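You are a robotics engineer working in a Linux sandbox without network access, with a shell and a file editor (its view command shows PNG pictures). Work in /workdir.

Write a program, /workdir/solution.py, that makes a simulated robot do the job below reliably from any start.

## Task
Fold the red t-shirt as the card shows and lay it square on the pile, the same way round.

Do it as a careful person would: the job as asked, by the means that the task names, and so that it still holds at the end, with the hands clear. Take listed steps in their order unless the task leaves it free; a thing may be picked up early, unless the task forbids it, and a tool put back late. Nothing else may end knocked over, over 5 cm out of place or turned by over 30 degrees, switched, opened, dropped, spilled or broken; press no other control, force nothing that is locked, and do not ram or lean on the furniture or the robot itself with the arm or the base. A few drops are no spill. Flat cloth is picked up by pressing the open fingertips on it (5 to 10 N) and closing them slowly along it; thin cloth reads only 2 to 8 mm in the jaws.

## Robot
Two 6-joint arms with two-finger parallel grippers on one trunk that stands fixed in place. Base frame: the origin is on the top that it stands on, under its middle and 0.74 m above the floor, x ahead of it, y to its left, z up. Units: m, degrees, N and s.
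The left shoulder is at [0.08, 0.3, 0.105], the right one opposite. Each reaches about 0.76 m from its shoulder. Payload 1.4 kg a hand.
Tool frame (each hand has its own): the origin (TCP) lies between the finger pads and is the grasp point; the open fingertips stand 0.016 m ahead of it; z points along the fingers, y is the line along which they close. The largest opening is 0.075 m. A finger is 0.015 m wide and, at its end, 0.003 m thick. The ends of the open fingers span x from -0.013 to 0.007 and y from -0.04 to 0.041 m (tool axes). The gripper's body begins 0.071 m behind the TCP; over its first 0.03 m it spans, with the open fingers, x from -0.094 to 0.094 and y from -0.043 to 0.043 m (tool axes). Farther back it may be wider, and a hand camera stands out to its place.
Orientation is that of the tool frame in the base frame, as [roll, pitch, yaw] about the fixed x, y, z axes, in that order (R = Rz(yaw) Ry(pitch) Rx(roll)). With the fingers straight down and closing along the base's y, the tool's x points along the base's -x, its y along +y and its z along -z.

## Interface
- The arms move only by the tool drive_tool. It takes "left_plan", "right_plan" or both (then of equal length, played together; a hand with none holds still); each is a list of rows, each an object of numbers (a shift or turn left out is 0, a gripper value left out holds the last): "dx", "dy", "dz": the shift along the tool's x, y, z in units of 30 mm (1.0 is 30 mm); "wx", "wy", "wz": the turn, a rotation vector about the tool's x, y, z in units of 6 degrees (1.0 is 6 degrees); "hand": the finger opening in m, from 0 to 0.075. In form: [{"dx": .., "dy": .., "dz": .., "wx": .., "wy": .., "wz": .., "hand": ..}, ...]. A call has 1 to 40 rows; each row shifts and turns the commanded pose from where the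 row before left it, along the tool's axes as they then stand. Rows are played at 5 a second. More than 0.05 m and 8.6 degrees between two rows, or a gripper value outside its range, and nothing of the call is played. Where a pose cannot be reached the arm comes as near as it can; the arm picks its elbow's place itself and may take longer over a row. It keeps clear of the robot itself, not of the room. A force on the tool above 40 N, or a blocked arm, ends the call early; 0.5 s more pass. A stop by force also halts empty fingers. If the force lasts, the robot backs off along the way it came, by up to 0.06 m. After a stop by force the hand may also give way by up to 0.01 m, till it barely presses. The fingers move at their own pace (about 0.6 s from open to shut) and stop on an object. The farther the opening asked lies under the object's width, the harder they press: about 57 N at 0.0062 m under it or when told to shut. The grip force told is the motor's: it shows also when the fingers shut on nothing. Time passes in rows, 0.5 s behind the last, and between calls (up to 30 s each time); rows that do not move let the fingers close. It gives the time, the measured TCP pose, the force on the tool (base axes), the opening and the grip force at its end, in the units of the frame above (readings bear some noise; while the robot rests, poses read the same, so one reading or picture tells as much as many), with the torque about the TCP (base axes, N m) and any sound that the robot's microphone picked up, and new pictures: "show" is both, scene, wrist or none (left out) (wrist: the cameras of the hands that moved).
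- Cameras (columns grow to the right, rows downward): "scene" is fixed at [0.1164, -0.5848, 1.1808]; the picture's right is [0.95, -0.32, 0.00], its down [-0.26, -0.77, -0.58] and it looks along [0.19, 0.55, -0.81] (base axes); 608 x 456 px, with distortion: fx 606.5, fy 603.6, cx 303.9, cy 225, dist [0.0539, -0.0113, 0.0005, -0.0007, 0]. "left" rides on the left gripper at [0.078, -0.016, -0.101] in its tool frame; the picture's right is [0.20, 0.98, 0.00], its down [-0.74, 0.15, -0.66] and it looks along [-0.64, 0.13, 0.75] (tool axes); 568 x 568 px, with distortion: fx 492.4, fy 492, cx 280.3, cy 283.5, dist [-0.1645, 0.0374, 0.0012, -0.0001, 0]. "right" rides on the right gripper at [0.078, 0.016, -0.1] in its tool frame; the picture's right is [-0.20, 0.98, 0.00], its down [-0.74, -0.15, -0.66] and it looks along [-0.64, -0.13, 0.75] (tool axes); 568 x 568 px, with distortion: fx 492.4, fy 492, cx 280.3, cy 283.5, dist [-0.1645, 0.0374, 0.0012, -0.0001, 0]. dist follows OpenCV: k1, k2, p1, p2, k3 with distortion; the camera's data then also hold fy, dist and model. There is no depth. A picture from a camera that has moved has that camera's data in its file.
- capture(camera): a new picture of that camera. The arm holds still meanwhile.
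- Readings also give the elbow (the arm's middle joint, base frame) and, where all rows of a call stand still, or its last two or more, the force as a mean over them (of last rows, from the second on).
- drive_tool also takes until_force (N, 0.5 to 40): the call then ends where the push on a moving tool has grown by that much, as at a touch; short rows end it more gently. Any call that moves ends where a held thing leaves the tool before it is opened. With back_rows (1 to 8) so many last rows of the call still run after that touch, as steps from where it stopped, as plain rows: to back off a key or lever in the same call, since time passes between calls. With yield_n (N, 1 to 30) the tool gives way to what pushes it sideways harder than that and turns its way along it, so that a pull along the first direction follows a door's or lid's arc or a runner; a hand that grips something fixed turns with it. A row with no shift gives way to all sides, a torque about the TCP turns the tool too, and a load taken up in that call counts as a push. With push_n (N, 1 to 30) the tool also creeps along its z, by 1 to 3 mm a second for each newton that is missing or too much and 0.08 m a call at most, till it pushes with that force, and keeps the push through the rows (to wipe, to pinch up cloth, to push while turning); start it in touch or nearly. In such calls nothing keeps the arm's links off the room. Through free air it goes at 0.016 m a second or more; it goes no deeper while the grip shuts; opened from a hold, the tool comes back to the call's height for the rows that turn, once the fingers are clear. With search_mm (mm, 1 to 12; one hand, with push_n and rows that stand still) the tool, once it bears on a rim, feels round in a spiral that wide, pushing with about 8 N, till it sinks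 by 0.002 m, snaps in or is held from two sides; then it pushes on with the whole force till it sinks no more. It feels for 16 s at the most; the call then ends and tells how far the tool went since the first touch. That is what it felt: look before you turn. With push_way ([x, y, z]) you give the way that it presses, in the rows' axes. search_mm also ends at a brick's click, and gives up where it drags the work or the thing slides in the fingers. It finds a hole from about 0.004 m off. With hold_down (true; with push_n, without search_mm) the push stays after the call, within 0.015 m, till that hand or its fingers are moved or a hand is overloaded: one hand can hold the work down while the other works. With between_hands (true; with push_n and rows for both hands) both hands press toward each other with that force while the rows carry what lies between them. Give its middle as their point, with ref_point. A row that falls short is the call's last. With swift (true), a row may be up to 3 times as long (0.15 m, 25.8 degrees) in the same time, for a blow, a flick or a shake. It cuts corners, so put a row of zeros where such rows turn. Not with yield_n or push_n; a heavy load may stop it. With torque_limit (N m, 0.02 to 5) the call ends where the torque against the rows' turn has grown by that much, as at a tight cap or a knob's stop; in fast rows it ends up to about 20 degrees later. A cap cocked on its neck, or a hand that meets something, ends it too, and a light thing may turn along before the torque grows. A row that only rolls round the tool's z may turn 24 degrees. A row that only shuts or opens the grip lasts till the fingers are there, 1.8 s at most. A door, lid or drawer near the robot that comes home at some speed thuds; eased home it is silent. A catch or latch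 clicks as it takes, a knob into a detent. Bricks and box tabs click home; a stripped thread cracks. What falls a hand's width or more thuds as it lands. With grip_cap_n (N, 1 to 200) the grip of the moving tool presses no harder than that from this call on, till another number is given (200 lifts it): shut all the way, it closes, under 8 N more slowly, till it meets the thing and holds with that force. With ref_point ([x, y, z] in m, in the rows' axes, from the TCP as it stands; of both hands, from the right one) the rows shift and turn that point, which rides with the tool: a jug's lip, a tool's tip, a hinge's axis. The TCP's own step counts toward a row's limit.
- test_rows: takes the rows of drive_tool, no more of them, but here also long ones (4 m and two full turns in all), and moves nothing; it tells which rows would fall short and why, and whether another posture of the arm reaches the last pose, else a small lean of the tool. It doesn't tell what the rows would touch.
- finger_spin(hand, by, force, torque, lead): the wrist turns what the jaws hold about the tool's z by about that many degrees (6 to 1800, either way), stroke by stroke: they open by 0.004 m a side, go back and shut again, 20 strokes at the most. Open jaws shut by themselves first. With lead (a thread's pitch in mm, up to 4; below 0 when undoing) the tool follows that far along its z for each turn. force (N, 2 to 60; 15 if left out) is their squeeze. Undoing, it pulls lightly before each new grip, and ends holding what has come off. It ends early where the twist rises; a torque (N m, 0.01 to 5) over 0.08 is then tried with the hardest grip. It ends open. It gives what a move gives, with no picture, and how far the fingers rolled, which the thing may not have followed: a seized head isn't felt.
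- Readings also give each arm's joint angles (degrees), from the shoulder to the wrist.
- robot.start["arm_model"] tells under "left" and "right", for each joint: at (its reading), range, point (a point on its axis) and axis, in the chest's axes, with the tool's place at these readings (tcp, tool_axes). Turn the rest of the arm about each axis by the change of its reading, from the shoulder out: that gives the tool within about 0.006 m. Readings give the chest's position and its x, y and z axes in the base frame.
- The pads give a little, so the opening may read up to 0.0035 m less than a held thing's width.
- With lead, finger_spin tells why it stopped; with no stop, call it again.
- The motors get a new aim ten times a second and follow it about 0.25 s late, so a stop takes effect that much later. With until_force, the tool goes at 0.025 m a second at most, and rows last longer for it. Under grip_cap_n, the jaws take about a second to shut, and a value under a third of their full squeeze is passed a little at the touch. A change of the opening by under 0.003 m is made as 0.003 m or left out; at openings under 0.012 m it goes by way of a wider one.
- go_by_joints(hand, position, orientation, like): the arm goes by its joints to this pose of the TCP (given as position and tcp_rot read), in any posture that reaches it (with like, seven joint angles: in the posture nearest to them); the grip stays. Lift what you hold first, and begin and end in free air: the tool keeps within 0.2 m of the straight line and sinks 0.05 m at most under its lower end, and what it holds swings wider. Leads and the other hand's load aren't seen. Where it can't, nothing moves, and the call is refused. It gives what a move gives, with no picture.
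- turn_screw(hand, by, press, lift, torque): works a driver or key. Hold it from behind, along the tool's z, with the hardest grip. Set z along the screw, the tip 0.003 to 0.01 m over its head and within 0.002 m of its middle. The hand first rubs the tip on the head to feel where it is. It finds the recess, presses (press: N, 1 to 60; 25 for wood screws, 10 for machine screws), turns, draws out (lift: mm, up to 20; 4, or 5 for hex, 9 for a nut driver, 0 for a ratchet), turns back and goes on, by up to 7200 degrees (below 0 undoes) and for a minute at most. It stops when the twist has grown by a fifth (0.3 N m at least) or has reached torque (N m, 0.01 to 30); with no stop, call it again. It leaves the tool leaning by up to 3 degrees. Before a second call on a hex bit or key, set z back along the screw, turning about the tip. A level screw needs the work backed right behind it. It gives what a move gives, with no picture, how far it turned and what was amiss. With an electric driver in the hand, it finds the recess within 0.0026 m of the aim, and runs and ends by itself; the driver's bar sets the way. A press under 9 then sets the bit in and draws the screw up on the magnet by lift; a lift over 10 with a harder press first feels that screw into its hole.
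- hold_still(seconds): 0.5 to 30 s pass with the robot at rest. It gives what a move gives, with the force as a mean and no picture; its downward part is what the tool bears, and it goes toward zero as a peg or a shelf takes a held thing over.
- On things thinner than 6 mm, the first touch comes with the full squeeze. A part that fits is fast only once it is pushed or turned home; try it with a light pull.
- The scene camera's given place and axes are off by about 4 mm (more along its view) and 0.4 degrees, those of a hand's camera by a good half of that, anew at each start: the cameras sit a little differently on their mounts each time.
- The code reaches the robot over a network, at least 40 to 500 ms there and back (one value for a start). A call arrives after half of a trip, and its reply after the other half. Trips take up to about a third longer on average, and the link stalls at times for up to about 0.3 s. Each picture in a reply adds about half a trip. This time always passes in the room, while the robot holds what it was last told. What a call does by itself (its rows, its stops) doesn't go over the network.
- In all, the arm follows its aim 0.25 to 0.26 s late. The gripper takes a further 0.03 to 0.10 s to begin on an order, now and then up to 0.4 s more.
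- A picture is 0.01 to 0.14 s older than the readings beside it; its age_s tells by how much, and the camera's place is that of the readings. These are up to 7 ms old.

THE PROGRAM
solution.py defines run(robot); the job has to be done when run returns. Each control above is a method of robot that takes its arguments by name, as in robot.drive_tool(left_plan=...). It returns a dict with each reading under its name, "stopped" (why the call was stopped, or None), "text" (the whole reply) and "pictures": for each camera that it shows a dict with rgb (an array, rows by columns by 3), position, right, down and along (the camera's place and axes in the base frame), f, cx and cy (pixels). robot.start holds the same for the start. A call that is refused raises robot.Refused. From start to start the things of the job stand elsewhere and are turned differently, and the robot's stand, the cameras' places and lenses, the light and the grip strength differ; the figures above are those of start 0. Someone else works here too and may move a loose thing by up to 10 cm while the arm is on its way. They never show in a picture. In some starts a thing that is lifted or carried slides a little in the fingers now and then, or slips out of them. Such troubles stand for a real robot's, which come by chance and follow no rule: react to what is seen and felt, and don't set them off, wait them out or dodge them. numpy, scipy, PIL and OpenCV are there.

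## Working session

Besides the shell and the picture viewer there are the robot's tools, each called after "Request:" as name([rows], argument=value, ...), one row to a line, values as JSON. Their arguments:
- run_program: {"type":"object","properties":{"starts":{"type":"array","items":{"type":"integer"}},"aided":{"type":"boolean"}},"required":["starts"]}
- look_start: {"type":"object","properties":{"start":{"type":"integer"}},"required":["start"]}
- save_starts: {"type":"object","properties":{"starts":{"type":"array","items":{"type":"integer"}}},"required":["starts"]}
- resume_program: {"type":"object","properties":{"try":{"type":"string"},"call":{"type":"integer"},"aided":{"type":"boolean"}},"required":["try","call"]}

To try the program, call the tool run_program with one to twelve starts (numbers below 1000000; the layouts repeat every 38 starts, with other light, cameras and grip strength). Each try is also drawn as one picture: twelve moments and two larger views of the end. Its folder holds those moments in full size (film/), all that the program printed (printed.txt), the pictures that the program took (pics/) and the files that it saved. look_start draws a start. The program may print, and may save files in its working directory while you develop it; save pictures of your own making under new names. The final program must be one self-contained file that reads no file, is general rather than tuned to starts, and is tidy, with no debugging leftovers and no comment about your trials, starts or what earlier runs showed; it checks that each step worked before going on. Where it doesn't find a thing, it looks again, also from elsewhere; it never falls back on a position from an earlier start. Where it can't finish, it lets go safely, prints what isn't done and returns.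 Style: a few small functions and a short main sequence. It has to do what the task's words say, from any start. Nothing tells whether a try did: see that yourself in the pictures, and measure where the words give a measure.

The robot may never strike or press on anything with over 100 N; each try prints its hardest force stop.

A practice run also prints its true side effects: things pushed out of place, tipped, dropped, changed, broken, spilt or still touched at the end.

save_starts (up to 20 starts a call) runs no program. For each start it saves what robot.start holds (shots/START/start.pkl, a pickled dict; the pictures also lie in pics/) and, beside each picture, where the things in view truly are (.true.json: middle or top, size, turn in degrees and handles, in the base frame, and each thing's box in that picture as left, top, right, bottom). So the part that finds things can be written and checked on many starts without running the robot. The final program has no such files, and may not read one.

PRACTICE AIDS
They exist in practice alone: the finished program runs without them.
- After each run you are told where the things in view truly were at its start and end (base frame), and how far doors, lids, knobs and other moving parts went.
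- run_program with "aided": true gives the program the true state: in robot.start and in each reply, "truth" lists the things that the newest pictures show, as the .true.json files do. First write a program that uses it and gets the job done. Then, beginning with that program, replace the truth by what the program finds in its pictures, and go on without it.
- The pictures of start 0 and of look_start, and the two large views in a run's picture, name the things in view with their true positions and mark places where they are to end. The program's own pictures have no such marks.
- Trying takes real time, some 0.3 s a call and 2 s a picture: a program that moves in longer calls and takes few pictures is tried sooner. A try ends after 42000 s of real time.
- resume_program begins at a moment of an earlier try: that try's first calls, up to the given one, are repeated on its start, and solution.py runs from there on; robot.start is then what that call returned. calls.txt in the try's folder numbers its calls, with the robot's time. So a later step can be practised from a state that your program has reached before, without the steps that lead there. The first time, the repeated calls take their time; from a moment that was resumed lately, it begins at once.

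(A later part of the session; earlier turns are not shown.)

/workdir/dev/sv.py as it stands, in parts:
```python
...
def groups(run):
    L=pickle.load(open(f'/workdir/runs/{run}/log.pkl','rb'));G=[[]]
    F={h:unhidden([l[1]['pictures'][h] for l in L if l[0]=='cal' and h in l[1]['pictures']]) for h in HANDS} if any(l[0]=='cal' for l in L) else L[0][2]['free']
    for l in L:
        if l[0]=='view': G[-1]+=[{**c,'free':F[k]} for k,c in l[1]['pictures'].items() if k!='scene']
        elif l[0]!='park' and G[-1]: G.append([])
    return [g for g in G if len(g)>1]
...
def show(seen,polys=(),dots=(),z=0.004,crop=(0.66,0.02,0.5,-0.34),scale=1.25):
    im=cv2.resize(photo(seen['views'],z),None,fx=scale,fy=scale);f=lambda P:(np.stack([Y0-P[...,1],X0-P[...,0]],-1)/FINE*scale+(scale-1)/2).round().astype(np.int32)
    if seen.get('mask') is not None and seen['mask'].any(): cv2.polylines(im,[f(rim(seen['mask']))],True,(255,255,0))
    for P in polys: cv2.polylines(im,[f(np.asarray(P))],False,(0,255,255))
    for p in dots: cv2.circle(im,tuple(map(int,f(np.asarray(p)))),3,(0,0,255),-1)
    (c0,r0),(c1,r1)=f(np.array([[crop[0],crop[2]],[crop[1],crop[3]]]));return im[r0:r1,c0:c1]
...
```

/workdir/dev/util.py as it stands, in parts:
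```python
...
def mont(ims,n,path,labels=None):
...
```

Request:
run_program(starts=[18,16,11,34,26,3,7,13,21,17,8,15], aided=true)

```text
start 18: the program ran to its end; ended at 345 s after 150 calls; force stops 0; side effects: none; picture: runs/014_start18/film.png
truly, at the start (base frame, m): red t-shirt middle [0.259, 0.064, 0.028], its own corners (two of the hem, then the upper outer ends) [[0.298, 0.012, 0.002], [0.328, 0.099, 0.002], [0.319, 0.139, 0.001], [0.245, -0.028, 0.001]], the middle of its top edge [0.191, 0.141, 0.002], 20% lying open; folded blue t-shirt middle [0.54, 0.375, 0.031], turned 49.0 degrees; folded yellow t-shirt middle [0.534, 0.389, 0.01], turned 46.0 degrees; folding card middle [0.31, 0.651, 0.133], turned 46.0 degrees
truly, at the end (base frame, m): red t-shirt middle [0.55, 0.356, 0.062], its own corners (two of the hem, then the upper outer ends) [[0.469, 0.391, 0.047], [0.476, 0.397, 0.043], [0.587, 0.386, 0.051], [0.554, 0.386, 0.067]], the middle of its top edge [0.511, 0.457, 0.049], 22% lying open; folded blue t-shirt middle [0.54, 0.375, 0.031], turned 49.0 degrees; folding card middle [0.31, 0.651, 0.133], turned 46.0 degrees; folded yellow t-shirt middle [0.534, 0.389, 0.01], turned 46.0 degrees
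{'shoulder': 0, 'cuff': 0.018, 'lean': 0.9} 0
fit 5193 0.48
   truth [298, 12, 2] [328, 99, 2] [319, 139, 1] [245, -28, 1] [191, 141, 2] 0.2 0.073
   plan 5.3 
   taut 0.465 0.459
   truth [385, -71, 9] [445, 221, 2] [225, 361, 5] [113, -49, 12] [267, 129, 2] 0.68 0.028
   face up True [4.29000e-01 7.80000e-02 1.68027e+02] 3.6
   flat 14 [ 0.46  0.11 22.5 ] 0.08
   plan 7.7 
   taut 0.290 0.277
   truth [175, -175, 13] [59, 85, 18] [358, 222, 29] [467, -49, -66] [481, 157, 2] 0.89 0.034
   collar [ 0.496  0.145 24.145] 3.0 hem [ 0.109 -0.044 27.949] 3.5
   first 12 1 -1 [ 0.34  0.29 67.5 ]
   plan 5.1 
   taut 0.416 0.399
   truth [138, -85, 14] [239, -169, 2] [436, 87, 1] [321, 187, 11] [329, 271, 2] 0.72 0.024
   half [ 0.33   0.293 65.124] 5.7 [-0.454 -0.12 ] [-0.119 -0.207] [-0.015  0.028]
   collar [ 0.333  0.28  57.835] 3.3
   first 11 1 -1 [ 0.34  0.29 67.5 ]
   plan 4.5 
   taut 0.409 0.395
   truth [277, -156, 2] [129, -92, 6] [341, 169, 10] [480, 99, 1] [313, 287, 2] 0.71 0.021
   half [ 0.329  0.295 66.796] 6.2 [-0.428 -0.142] [-0.126 -0.224] [-0.008 -0.028]
   plan 1.3 
   truth [211, -123, 14] [132, -96, 6] [343, 166, 7] [260, 193, 28] [314, 284, 3] 0.54 0.028
   strip [ 0.331  0.294 67.293] 1.6 [-0.434  0.087] [-0.439 -0.089] [-0.011 -0.03 ]
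   plan 19.3 
   truth [367, 243, 20] [276, 262, 35] [338, 162, 5] [257, 193, 21] [310, 278, 3] 0.27 0.049
   packet [ 0.282  0.181 67.801] 4.8 [ 0.101 -0.033] [-0.11  -0.008] [0.087 0.096] [ 0.058 -0.094]
   plans 6.4 64.3 1.0 53.8
   plan 1.0 
   truth [469, 391, 47] [476, 397, 43] [587, 386, 51] [554, 386, 67] [511, 457, 49] 0.22 0.098

start 16: the program ran to its end; ended at 335 s after 151 calls; force stops 0; side effects: none; picture: runs/014_start16/film.png
truly, at the start (base frame, m): red t-shirt middle [0.309, 0.195, 0.028], its own corners (two of the hem, then the upper outer ends) [[0.361, 0.155, 0.002], [0.366, 0.247, 0.002], [0.347, 0.284, 0.001], [0.321, 0.102, 0.001]], the middle of its top edge [0.223, 0.25, 0.002], 21% lying open; folded blue t-shirt middle [0.448, 0.417, 0.031], turned 45.0 degrees; folded yellow t-shirt middle [0.446, 0.431, 0.01], turned 42.0 degrees; folding card middle [0.297, 0.652, 0.133], turned 40.0 degrees
truly, at the end (base frame, m): red t-shirt middle [0.485, 0.41, 0.066], its own corners (two of the hem, then the upper outer ends) [[0.406, 0.393, 0.047], [0.423, 0.399, 0.044], [0.475, 0.307, 0.077], [0.397, 0.378, 0.054]], the middle of its top edge [0.467, 0.54, 0.022], 22% lying open; folded blue t-shirt middle [0.448, 0.417, 0.031], turned 45.0 degrees; folded yellow t-shirt middle [0.446, 0.431, 0.01], turned 42.0 degrees; folding card middle [0.297, 0.652, 0.133], turned 40.0 degrees
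{'shoulder': 1, 'cuff': 0.018, 'lean': 0.45} 1
fit 4323 0.58
   truth [361, 155, 2] [366, 247, 2] [347, 284, 1] [321, 102, 1] [223, 250, 2] 0.21 0.073
   plan 3.7 
   taut 0.465 0.456
   truth [423, -62, 2] [462, 228, 2] [251, 387, 9] [203, -51, 1] [322, 166, 1] 0.68 0.029
   face up True [4.49000e-01 9.00000e-02 1.67417e+02] 2.8
   flat 15 [ 0.44  0.15 30.  ] 0.08
   plan 9.6 
   taut 0.290 0.270
   truth [227, -158, 13] [87, 99, 12] [358, 231, 22] [478, -20, 1] [450, 215, 2] 0.77 0.032
   collar [0.486 0.094 8.284] 4.5 hem [ 1.2400e-01 -2.7000e-02  3.0508e+01] 2.9
   first 13 1 -1 [ 0.34  0.29 67.5 ]
   plan 7.1 
   taut 0.330 0.316
   truth [174, -52, 29] [269, -80, 18] [515, -10, -54] [221, 233, 16] [440, 195, 2] 0.78 0.032
   half [ 0.365  0.294 62.05 ] 8.2 [-0.403 -0.138] [-0.169 -0.26 ] [-0.048 -0.063]
   collar [ 0.347  0.252 63.459] 4.0
   first 12 1 -1 [ 0.34  0.29 67.5 ]
   plan 5.7 
   taut 0.392 0.376
   truth [298, -121, 2] [131, -124, 16] [343, 49, 2] [392, 159, 1] [257, 285, 12] 0.57 0.03
   half [ 0.285  0.28  70.122] 8.5 [-0.376 -0.145] [-0.087 -0.14 ] [0.001 0.065]
   plan 0.3 
   truth [228, -100, 6] [141, -128, 16] [336, 43, 3] [345, 163, 22] [259, 279, 13] 0.5 0.042
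   strip [ 0.292  0.283 70.76 ] 5.2 [-0.451  0.073] [-0.411 -0.084] [-0.008  0.065]
   plan 21.5 
   truth [331, 178, 25] [252, 263, 31] [342, 51, 2] [349, 168, 17] [256, 282, 17] 0.26 0.046
   packet [ 0.261  0.171 75.56 ] 6.6 [0.111 0.063] [-0.11  -0.029] [-0.063  0.114] [-0.101 -0.101]
   plans 5.7 78.1 0.8 65.6
   plan 0.8 
   truth [406, 393, 47] [423, 399, 44] [475, 307, 77] [397, 378, 54] [467, 540, 22] 0.22 0.107

start 11: the program ran to its end; ended at 295 s after 143 calls; force stops 0; side effects: none; picture: runs/014_start11/film.png
truly, at the start (base frame, m): red t-shirt middle [0.224, -0.164, 0.028], its own corners (two of the hem, then the upper outer ends) [[0.159, -0.154, 0.002], [0.198, -0.237, 0.002], [0.232, -0.26, 0.001], [0.17, -0.088, 0.001]], the middle of its top edge [0.325, -0.172, 0.002], 20% lying open; wash basket middle [0.545, 0.37, 0.043], turned -88.0 degrees; folding card middle [0.471, -0.475, 0.133], turned -93.0 degrees; folded blue t-shirt middle [0.189, -0.544, 0.031], turned -115.0 degrees; folded yellow t-shirt middle [0.193, -0.55, 0.01], turned -118.0 degrees
truly, at the end (base frame, m): red t-shirt middle [0.209, -0.495, 0.042], its own corners (two of the hem, then the upper outer ends) [[0.122, -0.427, 0.034], [0.226, -0.563, 0.086], [0.207, -0.4, 0.011], [0.133, -0.412, 0.013]], the middle of its top edge [0.257, -0.411, 0.011], 28% lying open; folding card middle [0.439, -0.513, 0.133], turned -100.0 degrees; folded blue t-shirt middle [0.142, -0.557, 0.031], turned -130.0 degrees; wash basket middle [0.545, 0.37, 0.043], turned -88.0 degrees
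, 51, 12] [93, -194, 8] [87, 133, 18] [85, -45, 50] 0.35 0.052
   strip [  0.32   -0.372 -53.914] 9.9 [-0.541  0.149] [-0.557 -0.   ] [-0.258 -0.071]
   plan 258.9 [  1 123  40  23  16  17  11  11  11   6]
118 hover   t=239.1 real=55 rows=13S l[16, 83, 80] e[98, 0, 25] F[0, 0, 1] o0.036 r[108, 136, 80] e[110, -81, 56] F[-2, -5, -2] o0.036 left hand out of reach, approached as far as the arm can: row 10 (row 10: the arm would meet the robot's body; short by 0.007 m and 2.0 degrees)
119 down    t=241.0 real=36 rows=8S l[16, 83, 0] e[10, 13, 35] F[-3, 7, 0] o0.036 r[108, 136, 0] e[18, -13, 47] F[2, -7, 2] o0.036 left hand out of reach, approached as far as the arm can: row 5 (row 5: the arm would meet the robot's body; short by 0.012 m and 5.0 degrees) the right forearm leant on something, up to 14 N
120 close   t=242.6 real=31 rows=3 l[16, 83, 20] e[9, 13, 14] F[-2, 7, 0] o0.0 r[108, 136, 20] e[17, -13, 26] F[3, -8, 2] o0.0 left hand out of reach, approached as far as the arm can: row 2 (row 2: the arm would meet the other arm; short by 0.014 m and 2.0 degrees) right hand out of reach, approached as far as the arm can: row 2 (row 2: the arm would meet the other arm; short by 0.01 m and 0.0 degrees) the right forearm leant on something, up to 13 N
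121 raise   t=243.7 real=21 rows=9S l[61, -42, 112] e[-38, 135, -86] F[-2, 0, -4] o0.0 r[149, 16, 107] e[-48, 114, -79] F[3, 4, 3] o0.0 left hand out of reach, approached as far as the arm can: row 1 (row 1: the arm would meet the robot's body; short by 0.013 m and 5.0 degrees) the right forearm leant on something, up to 12 N
122 fold    t=245.0 real=27 rows=15S l[98, -156, 20] e[-65, 210, 28] F[-2, -2, 0] o0.0 r[184, -95, 20] e[-70, 193, 20] F[0, 3, 0] o0.0 left hand out of reach, approached as far as the arm can: row 2 (row 2: the arm would meet the robot's body; short by 0.013 m and 4.0 degrees)
123 let go  t=246.6 real=33 rows=20S l[104, -174, 117] e[-68, 227, -67] F[0, 0, 0] o0.0199 r[189, -112, 117] e[-69, 199, -74] F[1, 6, 2] o0.0199 left hand out of reach, approached as far as the arm can: row 2 (row 2: the arm would meet the robot's body; short by 0.021 m and 2.0 degrees)
   truth [-1, 99, 12] [267, 50, 12] [93, -194, 8] [83, 129, 8] [85, -45, 50] 0.35 0.052
   packet [ 1.3100e-01  1.4000e-02 -3.7734e+01] 6.8 [ 0.118 -0.181] [-0.149 -0.02 ] [0.087 0.104] [ 0.101 -0.194]
   plans 2.3 6.0 7.3 12.5
   plan 2.3 
   truth [122, -427, 34] [226, -563, 86] [207, -400, 11] [133, -412, 13] [257, -411, 11] 0.28 0.086

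start 34: the program ran to its end; ended at 241 s after 130 calls; force stops 1, the hardest at 40 N; side effects: ts tee is still touched; picture: runs/014_start34/film.png
truly, at the start (base frame, m): red t-shirt middle [0.214, -0.082, 0.028], its own corners (two of the hem, then the upper outer ends) [[0.158, -0.047, 0.002], [0.161, -0.139, 0.002], [0.182, -0.174, 0.001], [0.195, 0.009, 0.001]], the middle of its top edge [0.304, -0.131, 0.002], 21% lying open; folding card middle [0.529, -0.455, 0.133], turned -98.0 degrees; wash basket middle [0.545, 0.42, 0.043], turned -88.0 degrees; folded blue t-shirt middle [0.165, -0.505, 0.031], turned -55.0 degrees; folded yellow t-shirt middle [0.176, -0.508, 0.01], turned -58.0 degrees
truly, at the end (base frame, m): red t-shirt middle [0.316, -0.28, 0.019], its own corners (two of the hem, then the upper outer ends) [[0.289, -0.388, 0.004], [0.096, -0.207, 0.003], [0.329, -0.411, 0.001], [0.472, -0.196, 0.012]], the middle of its top edge [0.375, -0.301, 0.002], 34% lying open; folded blue t-shirt middle [0.165, -0.505, 0.031], turned -55.0 degrees; folded yellow t-shirt middle [0.176, -0.508, 0.01], turned -58.0 degrees; folding card middle [0.529, -0.455, 0.133], turned -98.0 degrees; wash basket middle [0.545, 0.42, 0.043], turned -88.0 degrees
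{'shoulder': 1, 'cuff': 0.04, 'lean': 0.9} 3
fit 3307 0.62
   truth [158, -47, 2] [161, -139, 2] [182, -174, 1] [195, 9, 1] [304, -131, 2] 0.21 0.073
   plan 3.9 
   taut 0.440 0.427
   truth [312, 23, 2] [234, -29, 3] [173, -101, 3] [281, 302, 4] [356, 69, 2] 0.37 0.05
   face up False [ 2.92000e-01 -2.80000e-02  1.30655e+02] 7.6
   plan 1.9 
   taut 0.465 0.439
   truth [510, 234, 12] [460, -76, 3] [149, -103, 17] [267, 346, 12] [300, 101, 6] 0.71 0.029
   face up False [4.8200e-01 7.4000e-02 1.6863e+02] 2.5
   flat 8 [  0.46  -0.1  -22.5 ] 0.08
   plan 5.5 
76 down    t=157.6 real=9 rows=5 l[493, 205, 0] e[2, 2, 20] F[0, 0, -1] o0.036 r[445, -51, 0] e[-2, -2, 8] F[-4, -2, 0] o0.036 stopped in row 5 (left hand): the force on the tool passed its limit at 40 N (the readings are from after the stop); the commanded pose is now the measured one
   taut 0.425 0.423
92 lay     t=179.6 real=72 rows=27 l[228, 219, 7] e[113, -46, 72] F[0, 0, 2] o0.0 r[67, -170, 7] e[117, -48, 82] F[2, 1, 2] o0.0016 right hand out of reach, approached as far as the arm can: row 20 (row 20: the arm would meet the robot's body; short by 0.007 m and 1.0 degrees)
93 let go  t=180.9 real=27 rows=14 l[211, 226, 104] e[118, -47, -35] F[0, 1, 0] o0.02 r[50, -163, 104] e[131, -53, -17] F[0, -1, 0] o0.0196 right hand out of reach, approached as far as the arm can: row 2 (row 2: the arm would meet the robot's body; short by 0.016 m and 3.0 degrees)
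   truth [334, -386, 9] [146, -203, 12] [360, -407, 1] [495, -202, 13] [395, -299, 1] 0.32 0.079
   collar [ 0.481 -0.207 -5.396] 7.4 hem [  0.171  -0.068 -16.844] 10.3
   first 6 -1 1 [  0.36  -0.24 -67.5 ]
   plan 3.4 
   taut 0.464 0.466
121 let go  t=224.0 real=40 rows=6 l[79, 144, 104] e[12, 9, -97] F[-1, -1, 1] o0.02 r[256, -285, 104] e[33, 13, -87] F[0, 0, 0] o0.0199 right hand out of reach, approached as far as the arm can: row 1 (row 1: the arm can't take that pose from this posture; short by 0.0 m and 4.0 degrees)
   truth [289, -388, 4] [96, -207, 3] [329, -411, 1] [472, -196, 12] [375, -301, 2] 0.34 0.065
   half [  0.407  -0.398 -41.818] 8.7 [-0.376 -0.055] [-0.074  0.191] [-0.042 -0.061]
   plan 219.2 [  1 217   1   0   0   0   0   0   0   0]
FAILED plan

start 26: the program ran to its end; ended at 304 s after 132 calls; force stops 0; side effects: none; picture: runs/014_start26/film.png
truly, at the start (base frame, m): red t-shirt middle [0.231, -0.242, 0.028], its own corners (two of the hem, then the upper outer ends) [[0.166, -0.233, 0.002], [0.206, -0.315, 0.002], [0.239, -0.338, 0.001], [0.176, -0.166, 0.001]], the middle of its top edge [0.332, -0.25, 0.002], 21% lying open; wash basket middle [0.545, 0.32, 0.043], turned -88.0 degrees; folding card middle [0.56, -0.577, 0.133], turned -87.0 degrees; folded blue t-shirt middle [0.202, -0.588, 0.031], turned -109.0 degrees; folded yellow t-shirt middle [0.208, -0.596, 0.01], turned -112.0 degrees
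truly, at the end (base frame, m): red t-shirt middle [0.231, -0.573, 0.047], its own corners (two of the hem, then the upper outer ends) [[0.21, -0.45, 0.024], [0.297, -0.4, 0.002], [0.378, -0.668, 0.001], [0.203, -0.608, 0.048]], the middle of its top edge [0.196, -0.654, 0.074], 38% lying open; folded blue t-shirt middle [0.202, -0.588, 0.031], turned -109.0 degrees; folded yellow t-shirt middle [0.208, -0.596, 0.01], turned -112.0 degrees; wash basket middle [0.558, 0.321, 0.043], turned -86.0 degrees; folding card middle [0.56, -0.577, 0.133], turned -87.0 degrees
{'shoulder': 0, 'cuff': 0.018, 'lean': 0.45} 4
fit 3810 0.45
   truth [166, -233, 2] [206, -315, 2] [239, -338, 1] [176, -166, 1] [332, -250, 2] 0.21 0.073
   plan 2.8 
   taut 0.465 0.463
   truth [433, 68, 2] [517, -235, 6] [262, -381, 2] [191, 60, 15] [336, -144, 7] 0.69 0.03
   face up False [ 4.79000e-01 -7.70000e-02 -1.64481e+02] 3.9
   flat 8 [  0.46  -0.1  -22.5 ] 0.08
   plan 6.6 
   taut 0.290 0.275
   truth [188, 165, 17] [75, -117, 26] [383, -242, 27] [512, 72, 1] [452, -140, 2] 0.81 0.042
   collar [  0.482  -0.148 -30.375] 5.0 hem [ 1.100e-01  2.600e-02 -2.715e+01] 4.6
   first 6 -1 1 [  0.36  -0.24 -67.5 ]
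   plan 3.2 
   taut 0.413 0.395
   truth [175, 127, 12] [287, 209, 6] [453, -64, 1] [337, -154, 6] [356, -223, 3] 0.7 0.032
   half [  0.354  -0.257 -65.515] 6.9 [-0.45   0.129] [-0.11   0.196] [-0.018 -0.034]
   plan 0.3 
   truth [189, 136, 13] [241, 182, 14] [325, -129, 27] [346, -143, 5] [365, -213, 2] 0.48 0.047
   strip [  0.365  -0.247 -64.143] 5.2 [-0.438  0.086] [-0.438 -0.071] [-0.022 -0.035]
   plan 8.7 
107 down    t=237.5 real=18 rows=5S l[235, 168, 0] e[12, -1, 11] F[0, 1, -1] o0.0359 r[136, 114, 0] e[-2, 0, 6] F[-1, 0, 1] o0.0359 the left forearm leant on something, up to 25 N stopped in row 5 (left hand): the arm was blocked; the commanded pose is now the measured one
   truth [341, -209, 16] [395, -168, 50] [321, -134, 25] [339, -140, 5] [356, -209, 3] 0.25 0.057
   packet [  0.304  -0.14  -67.128] 5.7 [ 0.091 -0.028] [-0.111  0.003] [-0.094  0.09 ] [-0.044 -0.089]
   plans 5.1 8.9 0.7 6.4
   plan 0.7 
123 slide   t=277.5 real=56 rows=6 r[249, -163, 1] e[-33, -16, 0] F[-2, -1, 2] o0.0127 stopped in row 6 (right hand): the held thing left the tool; the commanded pose is now the measured one
   truth [210, -450, 24] [297, -400, 2] [378, -668, 1] [203, -608, 48] [196, -654, 74] 0.38 0.106

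start 3: the program ran to its end; ended at 392 s after 151 calls; force stops 0; side effects: none; picture: runs/014_start3/film.png
truly, at the start (base frame, m): red t-shirt middle [0.344, 0.15, 0.028], its own corners (two of the hem, then the upper outer ends) [[0.389, 0.102, 0.002], [0.409, 0.192, 0.002], [0.397, 0.231, 0.001], [0.34, 0.057, 0.001]], the middle of its top edge [0.269, 0.219, 0.002], 21% lying open; folded blue t-shirt middle [0.57, 0.436, 0.031], turned 29.0 degrees; folded yellow t-shirt middle [0.573, 0.448, 0.01], turned 26.0 degrees; folding card middle [0.28, 0.578, 0.133], turned 37.0 degrees
truly, at the end (base frame, m): red t-shirt middle [0.609, 0.399, 0.06], its own corners (two of the hem, then the upper outer ends) [[0.685, 0.343, 0.009], [0.681, 0.355, 0.01], [0.608, 0.349, 0.051], [0.618, 0.415, 0.062]], the middle of its top edge [0.551, 0.508, 0.043], 25% lying open; folding card middle [0.28, 0.578, 0.133], turned 37.0 degrees; folded blue t-shirt middle [0.57, 0.436, 0.031], turned 29.0 degrees; folded yellow t-shirt middle [0.573, 0.448, 0.01], turned 26.0 degrees
{'shoulder': 1, 'cuff': 0.018, 'lean': 0.45} 5
fit 5253 0.45
   truth [389, 102, 2] [409, 192, 2] [397, 231, 1] [340, 57, 1] [269, 219, 2] 0.21 0.073
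   plan 4.7 
   taut 0.465 0.459
   truth [412, -62, 2] [479, 247, 6] [245, 382, 4] [146, -48, 11] [300, 147, 3] 0.69 0.025
   face up True [4.46000e-01 9.70000e-02 1.67706e+02] 2.2
   flat 14 [ 0.46  0.11 22.5 ] 0.08
   plan 7.7 
   taut 0.290 0.277
   truth [185, -163, 25] [75, 108, 14] [366, 291, 5] [455, -51, -92] [498, 124, 3] 0.86 0.03
   collar [ 0.49   0.146 31.746] 3.5 hem [ 0.116 -0.03  21.399] 2.8
   first 12 1 -1 [ 0.34  0.29 67.5 ]
   plan 6.5 
   taut 0.424 0.405
   truth [150, -99, 14] [263, -135, 2] [471, 144, 5] [351, 180, 12] [274, 314, 7] 0.65 0.032
   half [ 0.325  0.298 65.965] 6.6 [-0.42  -0.127] [-0.091 -0.198] [-0.001  0.088]
   collar [ 0.353  0.277 57.302] 3.3
   first 11 1 -1 [ 0.34  0.29 67.5 ]
   plan 6.0 
   taut 0.412 0.394
   truth [290, -113, 20] [143, -67, 8] [292, 245, 19] [488, 38, 5] [353, 259, 2] 0.73 0.039
   half [ 0.33   0.313 67.086] 7.3 [-0.39  -0.189] [-0.195 -0.249] [-0.031  0.006]
   plan 1.0 
   truth [190, -92, 10] [151, -75, 8] [296, 236, 22] [245, 129, 18] [360, 251, 2] 0.49 0.042
   strip [ 0.332  0.309 67.278] 2.9 [-0.444  0.081] [-0.433 -0.074] [-0.035  0.001]
   plan 21.2 
127 down    t=320.8 real=2 rows=6S l[111, -67, 0] e[1, 8, 52] F[0, 4, -1] o0.036 r[216, -105, 0] e[0, -3, 48] F[-4, -4, 1] o0.036 left hand out of reach, approached as far as the arm can: row 2 (row 2: the arm would meet the other arm; short by 0.012 m and 9.0 degrees)
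128 close   t=323.1 real=11 rows=3S l[111, -67, 20] e[-3, -2, 2] F[-1, 1, 1] o0.0 r[216, -105, 20] e[2, -2, -6] F[0, -1, 1] o0.0 the left forearm leant on something, up to 19 N
   truth [190, -92, 9] [150, -75, 7] [298, 237, 20] [246, 130, 20] [361, 250, 2] 0.49 0.04
   packet [ 0.272  0.162 65.478] 4.6 [0.121 0.002] [-0.289  0.064] [0.102 0.094] [-0.196 -0.096]
   plans 8.6 92.4 1.4 82.5
   plan 1.4 
   truth [685, 343, 9] [681, 355, 10] [608, 349, 51] [618, 415, 62] [551, 508, 43] 0.25 0.104

start 7: the program ran to its end; ended at 327 s after 155 calls; force stops 0; side effects: none; picture: runs/014_start7/film.png
truly, at the start (base frame, m): red t-shirt middle [0.363, 0.13, 0.028], its own corners (two of the hem, then the upper outer ends) [[0.384, 0.068, 0.002], [0.44, 0.14, 0.002], [0.446, 0.181, 0.001], [0.319, 0.048, 0.001]], the middle of its top edge [0.325, 0.225, 0.002], 21% lying open; folded blue t-shirt middle [0.622, 0.33, 0.031], turned 41.0 degrees; folded yellow t-shirt middle [0.624, 0.346, 0.01], turned 39.0 degrees; folding card middle [0.316, 0.602, 0.133], turned 64.0 degrees
truly, at the end (base frame, m): red t-shirt middle [0.64, 0.313, 0.062], its own corners (two of the hem, then the upper outer ends) [[0.689, 0.244, 0.044], [0.586, 0.178, 0.009], [0.614, 0.242, 0.079], [0.558, 0.309, 0.043]], the middle of its top edge [0.695, 0.386, 0.047], 24% lying open; folding card middle [0.289, 0.625, 0.133], turned 57.0 degrees; folded blue t-shirt middle [0.622, 0.33, 0.031], turned 41.0 degrees; folded yellow t-shirt middle [0.624, 0.346, 0.01], turned 39.0 degrees
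.4
   flat 17 [ 0.44  0.15 30.  ] 0.08
   plan 10.0 
   taut 0.305 0.287
   truth [213, -157, 13] [53, 95, 17] [312, 306, 10] [492, -15, -40] [473, 204, 6] 0.89 0.033
   collar [ 0.509  0.118 13.763] 3.5 hem [ 1.1500e-01 -3.3000e-02  3.5141e+01] 2.0
   first 15 1 -1 [ 0.34  0.29 67.5 ]
   plan 5.9 
   taut 0.397 0.378
   truth [170, -59, 9] [233, -190, 11] [515, -8, 3] [296, 248, 7] [401, 226, 2] 0.81 0.024
   half [ 0.332  0.288 65.127] 6.3 [-0.475 -0.107] [-0.196 -0.289] [-0.016 -0.04 ]
   collar [ 0.311  0.282 66.639] 3.0
   first 14 1 -1 [ 0.34  0.29 67.5 ]
   plan 4.3 
   taut 0.454 0.438
   truth [322, -105, 2] [102, -109, 2] [353, 77, 9] [443, 177, 1] [266, 318, 14] 0.61 0.027
   half [ 0.314  0.278 68.236] 7.7 [-0.355 -0.141] [-0.057 -0.155] [0.021 0.056]
   plan 1.5 
   truth [248, -79, 14] [110, -113, 2] [356, 76, 13] [366, 166, 29] [268, 315, 15] 0.52 0.047
   strip [ 0.33   0.298 68.128] 6.0 [-0.457  0.086] [-0.407 -0.086] [-0.003  0.059]
   plan 38.8 [ 6 22  3  0  0  0  2  2  2  0]
133 raise   t=280.2 real=18 rows=14S l[178, 92, 176] e[-72, -176, -138] F[-1, -3, 1] o0.0038 r[306, 67, 155] e[-61, -156, -116] F[0, 0, -1] o0.0022 left hand out of reach, approached as far as the arm can: row 2 (row 2: the arm would meet the robot's body; short by 0.005 m and 4.0 degrees)
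134 fold    t=281.1 real=13 rows=20 l[251, 275, 20] e[-145, -359, 18] F[1, -3, -1] o0.0038 r[370, 227, 20] e[-119, -294, 31] F[-6, -2, -2] o0.0022 left hand out of reach, approached as far as the arm can: row 1 (row 1: the arm would meet the robot's body; short by 0.027 m and 4.0 degrees)
135 let go  t=282.4 real=18 rows=30 l[258, 292, 117] e[-150, -376, -80] F[-1, -2, 0] o0.0198 r[377, 244, 117] e[-121, -296, -66] F[-3, -3, -1] o0.0202 left hand out of reach, approached as far as the arm can: row 2 (row 2: the arm would meet the robot's body; short by 0.017 m and 1.0 degrees)
136 park    t=283.8 real=6 rows=12S l[238, 299, 198] e[-131, -383, -161] F[1, -3, 0] o0.0749 r[240, -299, 200] e[26, 234, -131] F[2, 1, 0] o0.0749 left hand out of reach, approached as far as the arm can: row 1 (row 1: the arm would meet the robot's body; short by 0.054 m and 2.0 degrees)
   truth [259, -96, 16] [118, -116, 2] [350, 69, 13] [363, 160, 29] [266, 310, 15] 0.53 0.047
   packet [ 0.279  0.168 61.341] 7.5 [0.124 0.071] [-0.333  0.026] [0.033 0.094] [-0.185 -0.123]
   plans 9.7 69.4 1.6 57.0
   plan 1.6 
   truth [689, 244, 44] [586, 178, 9] [614, 242, 79] [558, 309, 43] [695, 386, 47] 0.24 0.099

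start 13: the program crashed; ended at 301 s after 154 calls; force stops 0; side effects: none; picture: runs/014_start13/film.png
truly, at the start (base frame, m): red t-shirt middle [0.286, 0.159, 0.028], its own corners (two of the hem, then the upper outer ends) [[0.294, 0.094, 0.002], [0.363, 0.155, 0.002], [0.376, 0.193, 0.001], [0.228, 0.086, 0.001]], the middle of its top edge [0.265, 0.259, 0.002], 20% lying open; folded blue t-shirt middle [0.585, 0.397, 0.031], turned 29.0 degrees; folded yellow t-shirt middle [0.588, 0.409, 0.01], turned 26.0 degrees; folding card middle [0.42, 0.69, 0.133], turned 41.0 degrees
truly, at the end (base frame, m): red t-shirt middle [0.289, 0.299, 0.016], its own corners (two of the hem, then the upper outer ends) [[0.335, 0.349, 0.002], [0.394, 0.38, 0.002], [0.217, 0.299, 0.043], [0.419, 0.286, 0.036]], the middle of its top edge [0.181, 0.186, 0.01], 34% lying open; folded blue t-shirt middle [0.585, 0.397, 0.031], turned 29.0 degrees; folded yellow t-shirt middle [0.588, 0.409, 0.01], turned 26.0 degrees
4, 204, 2] 0.36 0.048
   face up True [   0.269    0.304 -142.167] 6.9
   plan 4.0 
   taut 0.440 0.424
   truth [292, 174, 13] [212, 288, 26] [190, 408, 1] [133, -29, 8] [264, 187, 2] 0.3 0.053
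   face up True [ 2.8300e-01  1.3800e-01 -1.7696e+02] 8.3
   plan 4.1 
   taut 0.465 0.445
   truth [282, 169, 18] [204, 281, 27] [199, 416, 1] [134, -37, 11] [269, 180, 3] 0.32 0.048
   face up True [2.46000e-01 1.30000e-01 1.73787e+02] 8.2
   flat 14 [ 0.46  0.11 22.5 ] 0.08
   plan 7.1 
   taut 0.425 0.430
116 lay     t=232.8 real=53 rows=26S l[66, 173, 7] e[117, 50, 91] F[0, 1, 2] o0.0007 r[230, -222, 7] e[115, 45, 73] F[0, 0, 2] o0.0 left hand out of reach, approached as far as the arm can: row 19 (row 19: the arm would meet the robot's body; short by 0.015 m and 2.0 degrees)
117 let go  t=234.2 real=20 rows=13 l[49, 166, 104] e[134, 57, -8] F[1, 1, 2] o0.02 r[213, -229, 104] e[117, 46, -33] F[3, 2, 1] o0.02 left hand out of reach, approached as far as the arm can: row 2 (row 2: the arm would meet the robot's body; short by 0.019 m and 3.0 degrees)
   truth [344, 344, 2] [401, 369, 2] [236, 273, 43] [429, 272, 38] [183, 188, 13] 0.32 0.055
   collar [ 0.452  0.132 24.9  ] 11.1 hem [1.550e-01 2.000e-03 1.106e+01] 10.9
   first 12 1 -1 [ 0.34  0.29 67.5 ]
   plan 6.3 
   taut 0.474 0.476
   truth [335, 349, 2] [394, 380, 2] [217, 299, 43] [419, 286, 36] [181, 186, 10] 0.34 0.052
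   half [ 0.467  0.357 35.78 ] 10.4 [-0.376  0.044] [-0.131 -0.065] [-0.015  0.029]
   collar [ 0.454  0.35  -7.801] 6.5
Traceback (most recent call last):
  File "solution.py", line 24, in run
    try: main(A)
         ~~~~^^^
  File "solution.py", line 18, in main
    if up: g,s=fold_again(A,room,seen,g,s);seen=survey(A);truth(A)
               ~~~~~~~~~~^^^^^^^^^^^^^^^^^
  File "/workdir/dev/job.py", line 89, in fold_again
    side=extreme(seen,g,(0,-s),lambda p:np.abs(p[:,0]+LENGTH-0.04)<0.02)[1]
         ~~~~~~~^^^^^^^^^^^^^^^^^^^^^^^^^^^^^^^^^^^^^^^^^^^^^^^^^^^^^^^^
  File "/workdir/dev/job.py", line 81, in extreme
    p=(put((0,0,-g[2]),rim(seen['mask'])-g[:2]));p=p[zone(p)];return p[dot(p,V(*direction)).argmax()]
                                                                       ~~~~~~~~~~~~~~~~~~~~~~~~~~~^^
ValueError: attempt to get argmax of an empty sequence

start 21: the program ran to its end; ended at 348 s after 149 calls; force stops 0; side effects: none; picture: runs/014_start21/film.png
truly, at the start (base frame, m): red t-shirt middle [0.285, 0.151, 0.028], its own corners (two of the hem, then the upper outer ends) [[0.29, 0.086, 0.002], [0.362, 0.143, 0.002], [0.376, 0.181, 0.001], [0.223, 0.081, 0.001]], the middle of its top edge [0.269, 0.252, 0.002], 20% lying open; folded blue t-shirt middle [0.622, 0.426, 0.031], turned 48.0 degrees; folded yellow t-shirt middle [0.617, 0.439, 0.01], turned 46.0 degrees; folding card middle [0.411, 0.644, 0.133], turned 30.0 degrees
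truly, at the end (base frame, m): red t-shirt middle [0.638, 0.425, 0.06], its own corners (two of the hem, then the upper outer ends) [[0.545, 0.445, 0.046], [0.569, 0.408, 0.043], [0.578, 0.417, 0.068], [0.659, 0.428, 0.064]], the middle of its top edge [0.579, 0.518, 0.043], 26% lying open; folding card middle [0.402, 0.674, 0.133], turned 23.0 degrees
{'shoulder': 0, 'cuff': 0.018, 'lean': 0.45} 8
fit 2011 0.51
   truth [290, 86, 2] [362, 143, 2] [376, 181, 1] [223, 81, 1] [269, 252, 2] 0.2 0.073
   plan 4.2 
   taut 0.465 0.456
41 lay     t=93.3 real=78 rows=19S l[212, 426, 7] e[4, -1, 1] F[0, -2, 1] o0.0036 r[153, -24, 7] e[2, 5, 2] F[0, -4, 1] o0.0031 the left forearm leant on something, up to 4 N
42 let go  t=95.7 real=40 rows=6 l[194, 429, 104] e[3, 0, 1] F[0, -1, -1] o0.0196 r[135, -21, 104] e[-2, -1, 1] F[0, -2, -2] o0.0201 the left forearm leant on something, up to 9 N
   truth [423, -18, 2] [468, 291, 3] [211, 412, 8] [164, -20, 6] [300, 183, 2] 0.67 0.032
   face up True [4.43000e-01 1.39000e-01 1.71882e+02] 2.0
   flat 16 [ 0.44  0.15 30.  ] 0.08
   plan 10.0 
   taut 0.290 0.275
   truth [216, -156, 18] [48, 83, 13] [311, 285, 18] [500, -22, -18] [467, 211, 2] 0.9 0.031
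   collar [ 0.442  0.227 44.802] 4.1 hem [ 0.119 -0.037 34.703] 1.7
   first 13 1 -1 [ 0.34  0.29 67.5 ]
   plan 4.5 
   taut 0.424 0.406
   truth [150, -96, 20] [255, -145, 2] [485, 113, 3] [347, 157, 12] [300, 301, 2] 0.68 0.028
   half [ 0.33   0.297 65.096] 6.2 [-0.434 -0.12 ] [-0.12  -0.216] [-0.009  0.068]
   collar [ 0.298  0.315 59.864] 4.2
   first 13 1 -1 [ 0.34  0.29 67.5 ]
   plan 4.4 
   taut 0.393 0.376
   truth [243, -166, 2] [140, -90, 7] [350, 171, 9] [458, 77, 6] [316, 278, 2] 0.67 0.028
   half [ 0.323  0.294 67.114] 7.1 [-0.455 -0.106] [-0.153 -0.213] [-0.016  0.041]
   plan 0.4 
   truth [257, -166, 6] [152, -97, 7] [350, 166, 7] [260, 160, 24] [317, 274, 2] 0.53 0.031
   strip [ 0.319  0.29  68.98 ] 3.9 [-0.432  0.081] [-0.453 -0.099] [-0.017  0.028]
   plan 12.8 
   truth [383, 222, 34] [261, 243, 35] [350, 164, 5] [255, 162, 13] [314, 270, 2] 0.27 0.052
   packet [ 0.272  0.169 66.286] 5.1 [ 0.105 -0.036] [-0.111 -0.   ] [0.079 0.111] [ 0.046 -0.091]
   plans 10.0 71.5 1.6 59.6
   plan 1.6 
   truth [545, 445, 46] [569, 408, 43] [578, 417, 68] [659, 428, 64] [579, 518, 43] 0.26 0.089

start 17: the program ran to its end; ended at 350 s after 150 calls; force stops 0; side effects: none; picture: runs/014_start17/film.png
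truly, at the start (base frame, m): red t-shirt middle [0.327, 0.137, 0.028], its own corners (two of the hem, then the upper outer ends) [[0.36, 0.08, 0.002], [0.4, 0.163, 0.002], [0.397, 0.203, 0.001], [0.302, 0.047, 0.001]], the middle of its top edge [0.27, 0.221, 0.002], 20% lying open; folded blue t-shirt middle [0.625, 0.391, 0.031], turned 21.0 degrees; folded yellow t-shirt middle [0.626, 0.398, 0.01], turned 18.0 degrees; folding card middle [0.459, 0.681, 0.133], turned 34.0 degrees
truly, at the end (base frame, m): red t-shirt middle [0.668, 0.367, 0.058], its own corners (two of the hem, then the upper outer ends) [[0.716, 0.265, 0.002], [0.744, 0.265, 0.018], [0.689, 0.359, 0.042], [0.707, 0.385, 0.073]], the middle of its top edge [0.52, 0.45, 0.043], 25% lying open; folded blue t-shirt middle [0.625, 0.391, 0.031], turned 21.0 degrees
 1] [320, 207, 7] 0.68 0.026
   face up True [4.65000e-01 1.70000e-01 1.74874e+02] 3.2
   flat 18 [ 0.44  0.15 30.  ] 0.08
   plan 10.1 
   taut 0.305 0.288
   truth [242, -156, 24] [95, 95, 20] [267, 301, 1] [504, -17, -49] [483, 184, 2] 0.86 0.029
   collar [ 0.482  0.176 27.617] 4.1 hem [ 1.4100e-01 -2.6000e-02  3.1124e+01] 1.2
   first 16 1 -1 [ 0.36  0.32 67.5 ]
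   plan 5.1 
   taut 0.395 0.376
   truth [179, -71, 23] [212, -82, 2] [484, 128, 8] [348, 208, 19] [283, 285, 2] 0.58 0.042
   half [ 0.33   0.332 67.433] 7.5 [-0.417 -0.072] [-0.136 -0.214] [-0.027  0.099]
   collar [ 0.375  0.26  52.782] 3.0
   first 16 1 -1 [ 0.36  0.32 67.5 ]
   plan 5.9 
   taut 0.340 0.325
   truth [47, 2, 25] [154, -50, 26] [314, 261, 28] [269, 184, 11] [367, 230, 7] 0.35 0.042
   half [ 0.351  0.302 62.595] 9.5 [-0.438  0.043] [-0.065 -0.049] [-0.045  0.01 ]
   plan 4.7 
   truth [286, -201, 10] [408, -148, -18] [429, 162, 22] [393, 110, 13] [504, 164, 9] 0.37 0.042
   strip [ 0.431  0.261 72.766] 8.3 [-0.477  0.006] [-0.44  -0.054] [-0.059 -0.042]
   plan 219.7 [ 15 111  12   6   8  10  15  19  15   9]
126 down    t=288.7 real=2 rows=7S l[335, -155, 0] e[11, 1, 64] F[-1, 2, 0] o0.0359 r[315, -169, 0] e[-8, -1, 65] F[1, 1, 1] o0.0359 left hand out of reach, approached as far as the arm can: row 2 (row 2: the arm would meet the other arm; short by 0.007 m and 8.0 degrees) right hand out of reach, approached as far as the arm can: row 2 (row 2: the arm would meet the other arm; short by 0.005 m and 4.0 degrees) stopped in row 3 (left hand): the arm was blocked (hand on the other arm); the commanded pose is now the measured one
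127 close   t=290.2 real=2 rows=3S l[335, -155, 20] e[7, 1, 41] F[-2, 2, -1] o0.0 r[315, -169, 20] e[-9, -2, 44] F[1, 1, 0] o0.0 left hand out of reach, approached as far as the arm can: row 2 (row 2: the arm would meet the other arm; short by 0.01 m and 11.0 degrees) right hand out of reach, approached as far as the arm can: row 2 (row 2: the arm would meet the other arm; short by 0.011 m and 8.0 degrees) stopped in row 3 (left hand): the arm was blocked (arm near the other arm); the commanded pose is now the measured one
   truth [286, -201, 10] [408, -148, -18] [430, 163, 18] [393, 111, 13] [504, 164, 9] 0.37 0.04
   packet [ 0.375  0.087 73.678] 7.1 [ 0.117 -0.047] [-0.294  0.007] [0.059 0.059] [-0.004 -0.091]
   plans 10.5 95.8 1.3 85.2
   plan 1.3 
   truth [716, 265, 2] [744, 265, 18] [689, 359, 42] [707, 385, 73] [520, 450, 43] 0.25 0.111

start 8: the program ran to its end; ended at 337 s after 162 calls; force stops 2, the hardest at 72 N; side effects: none; picture: runs/014_start8/film.png
truly, at the start (base frame, m): red t-shirt middle [0.317, 0.092, 0.028], its own corners (two of the hem, then the upper outer ends) [[0.343, 0.032, 0.002], [0.392, 0.109, 0.002], [0.394, 0.15, 0.001], [0.281, 0.005, 0.001]], the middle of its top edge [0.27, 0.182, 0.002], 20% lying open; folded blue t-shirt middle [0.561, 0.281, 0.031], turned 43.0 degrees; folded yellow t-shirt middle [0.561, 0.295, 0.01], turned 41.0 degrees; folding card middle [0.338, 0.591, 0.133], turned 46.0 degrees
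truly, at the end (base frame, m): red t-shirt middle [0.539, 0.253, 0.057], its own corners (two of the hem, then the upper outer ends) [[0.472, 0.356, 0.054], [0.522, 0.301, 0.046], [0.404, 0.259, 0.001], [0.509, 0.248, 0.064]], the middle of its top edge [0.526, 0.341, 0.043], 23% lying open; folded blue t-shirt middle [0.565, 0.282, 0.031], turned 41.0 degrees; folding card middle [0.269, 0.669, 0.133], turned 39.0 degrees; folded yellow t-shirt middle [0.562, 0.296, 0.01], turned 40.0 degrees
{'shoulder': 0, 'cuff': 0.04, 'lean': 0.45} 10
fit 5471 0.44
   truth [343, 32, 2] [392, 109, 2] [394, 150, 1] [281, 5, 1] [270, 182, 2] 0.2 0.073
   plan 11.4 
   taut 0.465 0.451
41 lay     t=92.4 real=101 rows=18S l[135, 450, 7] e[55, 13, 49] F[0, 1, 2] o0.003 r[135, 0, 7] e[10, 19, 2] F[0, 3, 0] o0.003 the left forearm leant on something, up to 34 N stopped in row 18 (left hand): the force on the tool passed its limit at 40 N (the readings are from after the stop); the commanded pose is now the measured one
42 let go  t=94.0 real=29 rows=8 l[117, 450, 104] e[67, 7, -41] F[1, -2, 1] o0.0199 r[117, 0, 104] e[19, 2, -91] F[0, 2, 0] o0.0199 the left forearm leant on something, up to 4 N stopped in row 4 (left hand): the force on the tool passed its limit at 72 N (the readings are from after the stop); the commanded pose is now the measured one
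43 park    t=96.7 real=15 rows=10S l[233, 303, 197] e[0, 2, -5] F[0, 1, -2] o0.075 r[234, -296, 197] e[-1, -4, 0] F[1, 2, 3] o0.0749 the left forearm leant on something, up to 4 N
   truth [404, 57, 2] [403, 376, 11] [151, 465, 9] [169, 25, 1] [249, 244, 7] 0.67 0.023
   face up True [   0.397    0.221 -179.956] 0.9
   flat 15 [ 0.44  0.15 30.  ] 0.08
   plan 9.5 
   taut 0.305 0.285
   truth [225, -162, 22] [67, 104, 16] [328, 311, 11] [485, -27, -23] [489, 182, 4] 0.85 0.038
   collar [ 0.413  0.264 53.942] 5.1 hem [ 1.270e-01 -2.900e-02  3.055e+01] 2.9
   first 12 1 -1 [ 0.34  0.29 67.5 ]
   plan 4.1 
   taut 0.454 0.434
   truth [128, -122, 12] [265, -105, 2] [434, 184, 5] [371, 87, 1] [270, 307, 17] 0.56 0.035
   half [ 0.317  0.277 64.613] 7.4 [-0.367 -0.115] [-0.047 -0.14 ] [0.017 0.071]
   collar [ 0.313  0.297 59.965] 2.9
   first 12 1 -1 [ 0.34  0.29 67.5 ]
   plan 4.7 
   taut 0.529 0.515
   truth [55, -92, 17] [340, 11, 6] [333, 350, 5] [348, -54, 1] [375, 206, 2] 0.54 0.027
   half [ 0.37   0.359 64.268] 8.7 [-0.393 -0.147] [-0.172 -0.103] [-0.029  0.04 ]
   plan 1.0 
   truth [60, -96, 10] [291, 34, 17] [336, 348, 5] [269, -12, 20] [380, 203, 2] 0.49 0.031
   strip [ 0.388  0.39  65.296] 6.3 [-0.581  0.102] [-0.437 -0.079] [-0.065  0.043]
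   plan 32.5 [ 8 12  4  0  0  0  2  2  3  0]
   truth [256, 318, 19] [362, 200, 8] [309, 372, 3] [387, 273, 3] [396, 252, 1] 0.25 0.076
   packet [ 0.321  0.25  94.661] 6.8 [0.122 0.024] [-0.115 -0.066] [-0.069  0.095] [ 0.002 -0.099]
   plans 6.1 60.0 1.2 49.4
   plan 1.2 
   truth [472, 356, 54] [522, 301, 46] [404, 259, 1] [509, 248, 64] [526, 341, 43] 0.23 0.112

start 15: the program ran to its end; ended at 379 s after 153 calls; force stops 0; side effects: none; picture: runs/014_start15/film.png
truly, at the start (base frame, m): red t-shirt middle [0.173, 0.049, 0.028], its own corners (two of the hem, then the upper outer ends) [[0.179, -0.016, 0.002], [0.25, 0.042, 0.002], [0.264, 0.081, 0.001], [0.112, -0.021, 0.001]], the middle of its top edge [0.156, 0.15, 0.002], 20% lying open; folded blue t-shirt middle [0.575, 0.286, 0.031], turned 51.0 degrees; folded yellow t-shirt middle [0.568, 0.297, 0.01], turned 49.0 degrees; folding card middle [0.412, 0.601, 0.133], turned 50.0 degrees
truly, at the end (base frame, m): red t-shirt middle [0.598, 0.285, 0.071], its own corners (two of the hem, then the upper outer ends) [[0.5, 0.305, 0.05], [0.532, 0.276, 0.053], [0.519, 0.228, 0.086], [0.667, 0.338, 0.098]], the middle of its top edge [0.595, 0.364, 0.069], 18% lying open; folded blue t-shirt middle [0.575, 0.286, 0.031], turned 51.0 degrees; folded yellow t-shirt middle [0.568, 0.297, 0.01], turned 49.0 degrees; folding card middle [0.314, 0.696, 0.133], turned 35.0 degrees
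{'shoulder': 1, 'cuff': 0.04, 'lean': 0.45} 11
fit 4330 0.37
   truth [179, -16, 2] [250, 42, 2] [264, 81, 1] [112, -21, 1] [156, 150, 2] 0.2 0.073
   plan 6.4 
   taut 0.465 0.456
41 lay     t=98.5 real=83 rows=18 l[150, 452, 7] e[51, 19, 29] F[1, 0, 0] o0.003 r[150, -2, 7] e[34, 13, 15] F[0, 1, 0] o0.0026 the left forearm leant on something, up to 22 N stopped in row 18 (left hand): the arm was blocked (forearm on something outside); the commanded pose is now the measured one
42 let go  t=100.3 real=36 rows=8S l[132, 452, 104] e[67, 31, -66] F[0, 1, 0] o0.0201 r[132, -2, 104] e[42, 3, -81] F[0, 2, 0] o0.0205 the left forearm leant on something, up to 63 N stopped in row 4 (left hand): the arm was blocked (forearm on something outside); the commanded pose is now the measured one
43 park    t=103.2 real=6 rows=9S l[241, 304, 198] e[0, -1, 5] F[0, 1, -1] o0.0749 r[244, -300, 203] e[2, -2, 4] F[0, 1, 0] o0.0749 the left forearm leant on something, up to 4 N
   truth [435, 83, 2] [427, 404, 8] [189, 474, 4] [183, 11, 13] [231, 239, 2] 0.69 0.028
   face up True [   0.433    0.247 -177.732] 1.6
   flat 17 [ 0.44  0.15 30.  ] 0.08
   plan 10.0 
   taut 0.290 0.274
   truth [213, -136, 27] [68, 108, 26] [354, 243, 15] [480, -23, 10] [453, 217, 4] 0.76 0.035
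   collar [0.498 0.098 7.171] 4.4 hem [ 1.260e-01 -2.000e-02  3.312e+01] 3.5
   first 15 1 -1 [ 0.34  0.29 67.5 ]
   plan 7.2 
   taut 0.368 0.351
   truth [115, -36, 25] [192, -105, 14] [503, -41, -22] [252, 238, 24] [413, 196, 4] 0.77 0.042
   half [ 0.342  0.282 63.062] 7.1 [-0.401 -0.123] [-0.185 -0.271] [-0.036 -0.065]
   collar [ 0.294  0.268 74.044] 3.5
   first 14 1 -1 [ 0.34  0.29 67.5 ]
   plan 6.1 
   taut 0.439 0.424
   truth [303, -86, 2] [97, -106, 5] [351, 37, 4] [360, 227, 3] [265, 281, 14] 0.53 0.041
   half [ 0.305  0.268 68.571] 8.6 [-0.329 -0.128] [-0.016 -0.074] [0.014 0.073]
   plan 0.7 
   truth [290, -90, 5] [109, -78, 5] [382, 8, 4] [438, 184, 7] [358, 264, 14] 0.52 0.033
   strip [ 0.388  0.247 56.571] 6.4 [-0.436  0.082] [-0.334 -0.109] [0.018 0.067]
   plan 20.5 
   truth [458, 185, 22] [306, 247, 23] [422, 69, 10] [442, 194, 4] [351, 265, 15] 0.25 0.056
   packet [ 0.326  0.157 59.996] 6.3 [0.125 0.066] [-0.083  0.07 ] [0.081 0.093] [-0.041 -0.126]
   plans 6.3 53.6 1.3 43.4
   plan 1.3 
   truth [500, 305, 50] [532, 276, 53] [519, 228, 86] [667, 338, 98] [595, 364, 69] 0.18 0.129
```

```bash
cd /workdir/dev; cat > sq.py <<'E'
# sq.py cols scale stages run... : surveys (stages: comma list, negative from the end, or 'a')
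from sv import *
cols=int(sys.argv[1]);sc=float(sys.argv[2]);ims=[];lab=[]
for run in sys.argv[5:]:
    run=sys.argv[4]+'_start'+run;G=groups(run)
    for k in (range(len(G)) if sys.argv[3]=='a' else map(int,sys.argv[3].split(','))):
        if not -len(G)<=k<len(G): continue
        front=int(run.split('start')[1])%38 in(11,26,34)
        ims.append(show({'views':G[k]},crop=(0.58,0.04,0.36,-0.36) if front else (0.58,0.04,0.46,-0.26),scale=sc));lab.append('%s %d'%(run.split('start')[1],k))
mont(ims,cols,'/workdir/tmp/t.png',lab)
E
python3 sq.py 6 0.95 a 014 18 21 3 16 7
```

```text
(no output)
```

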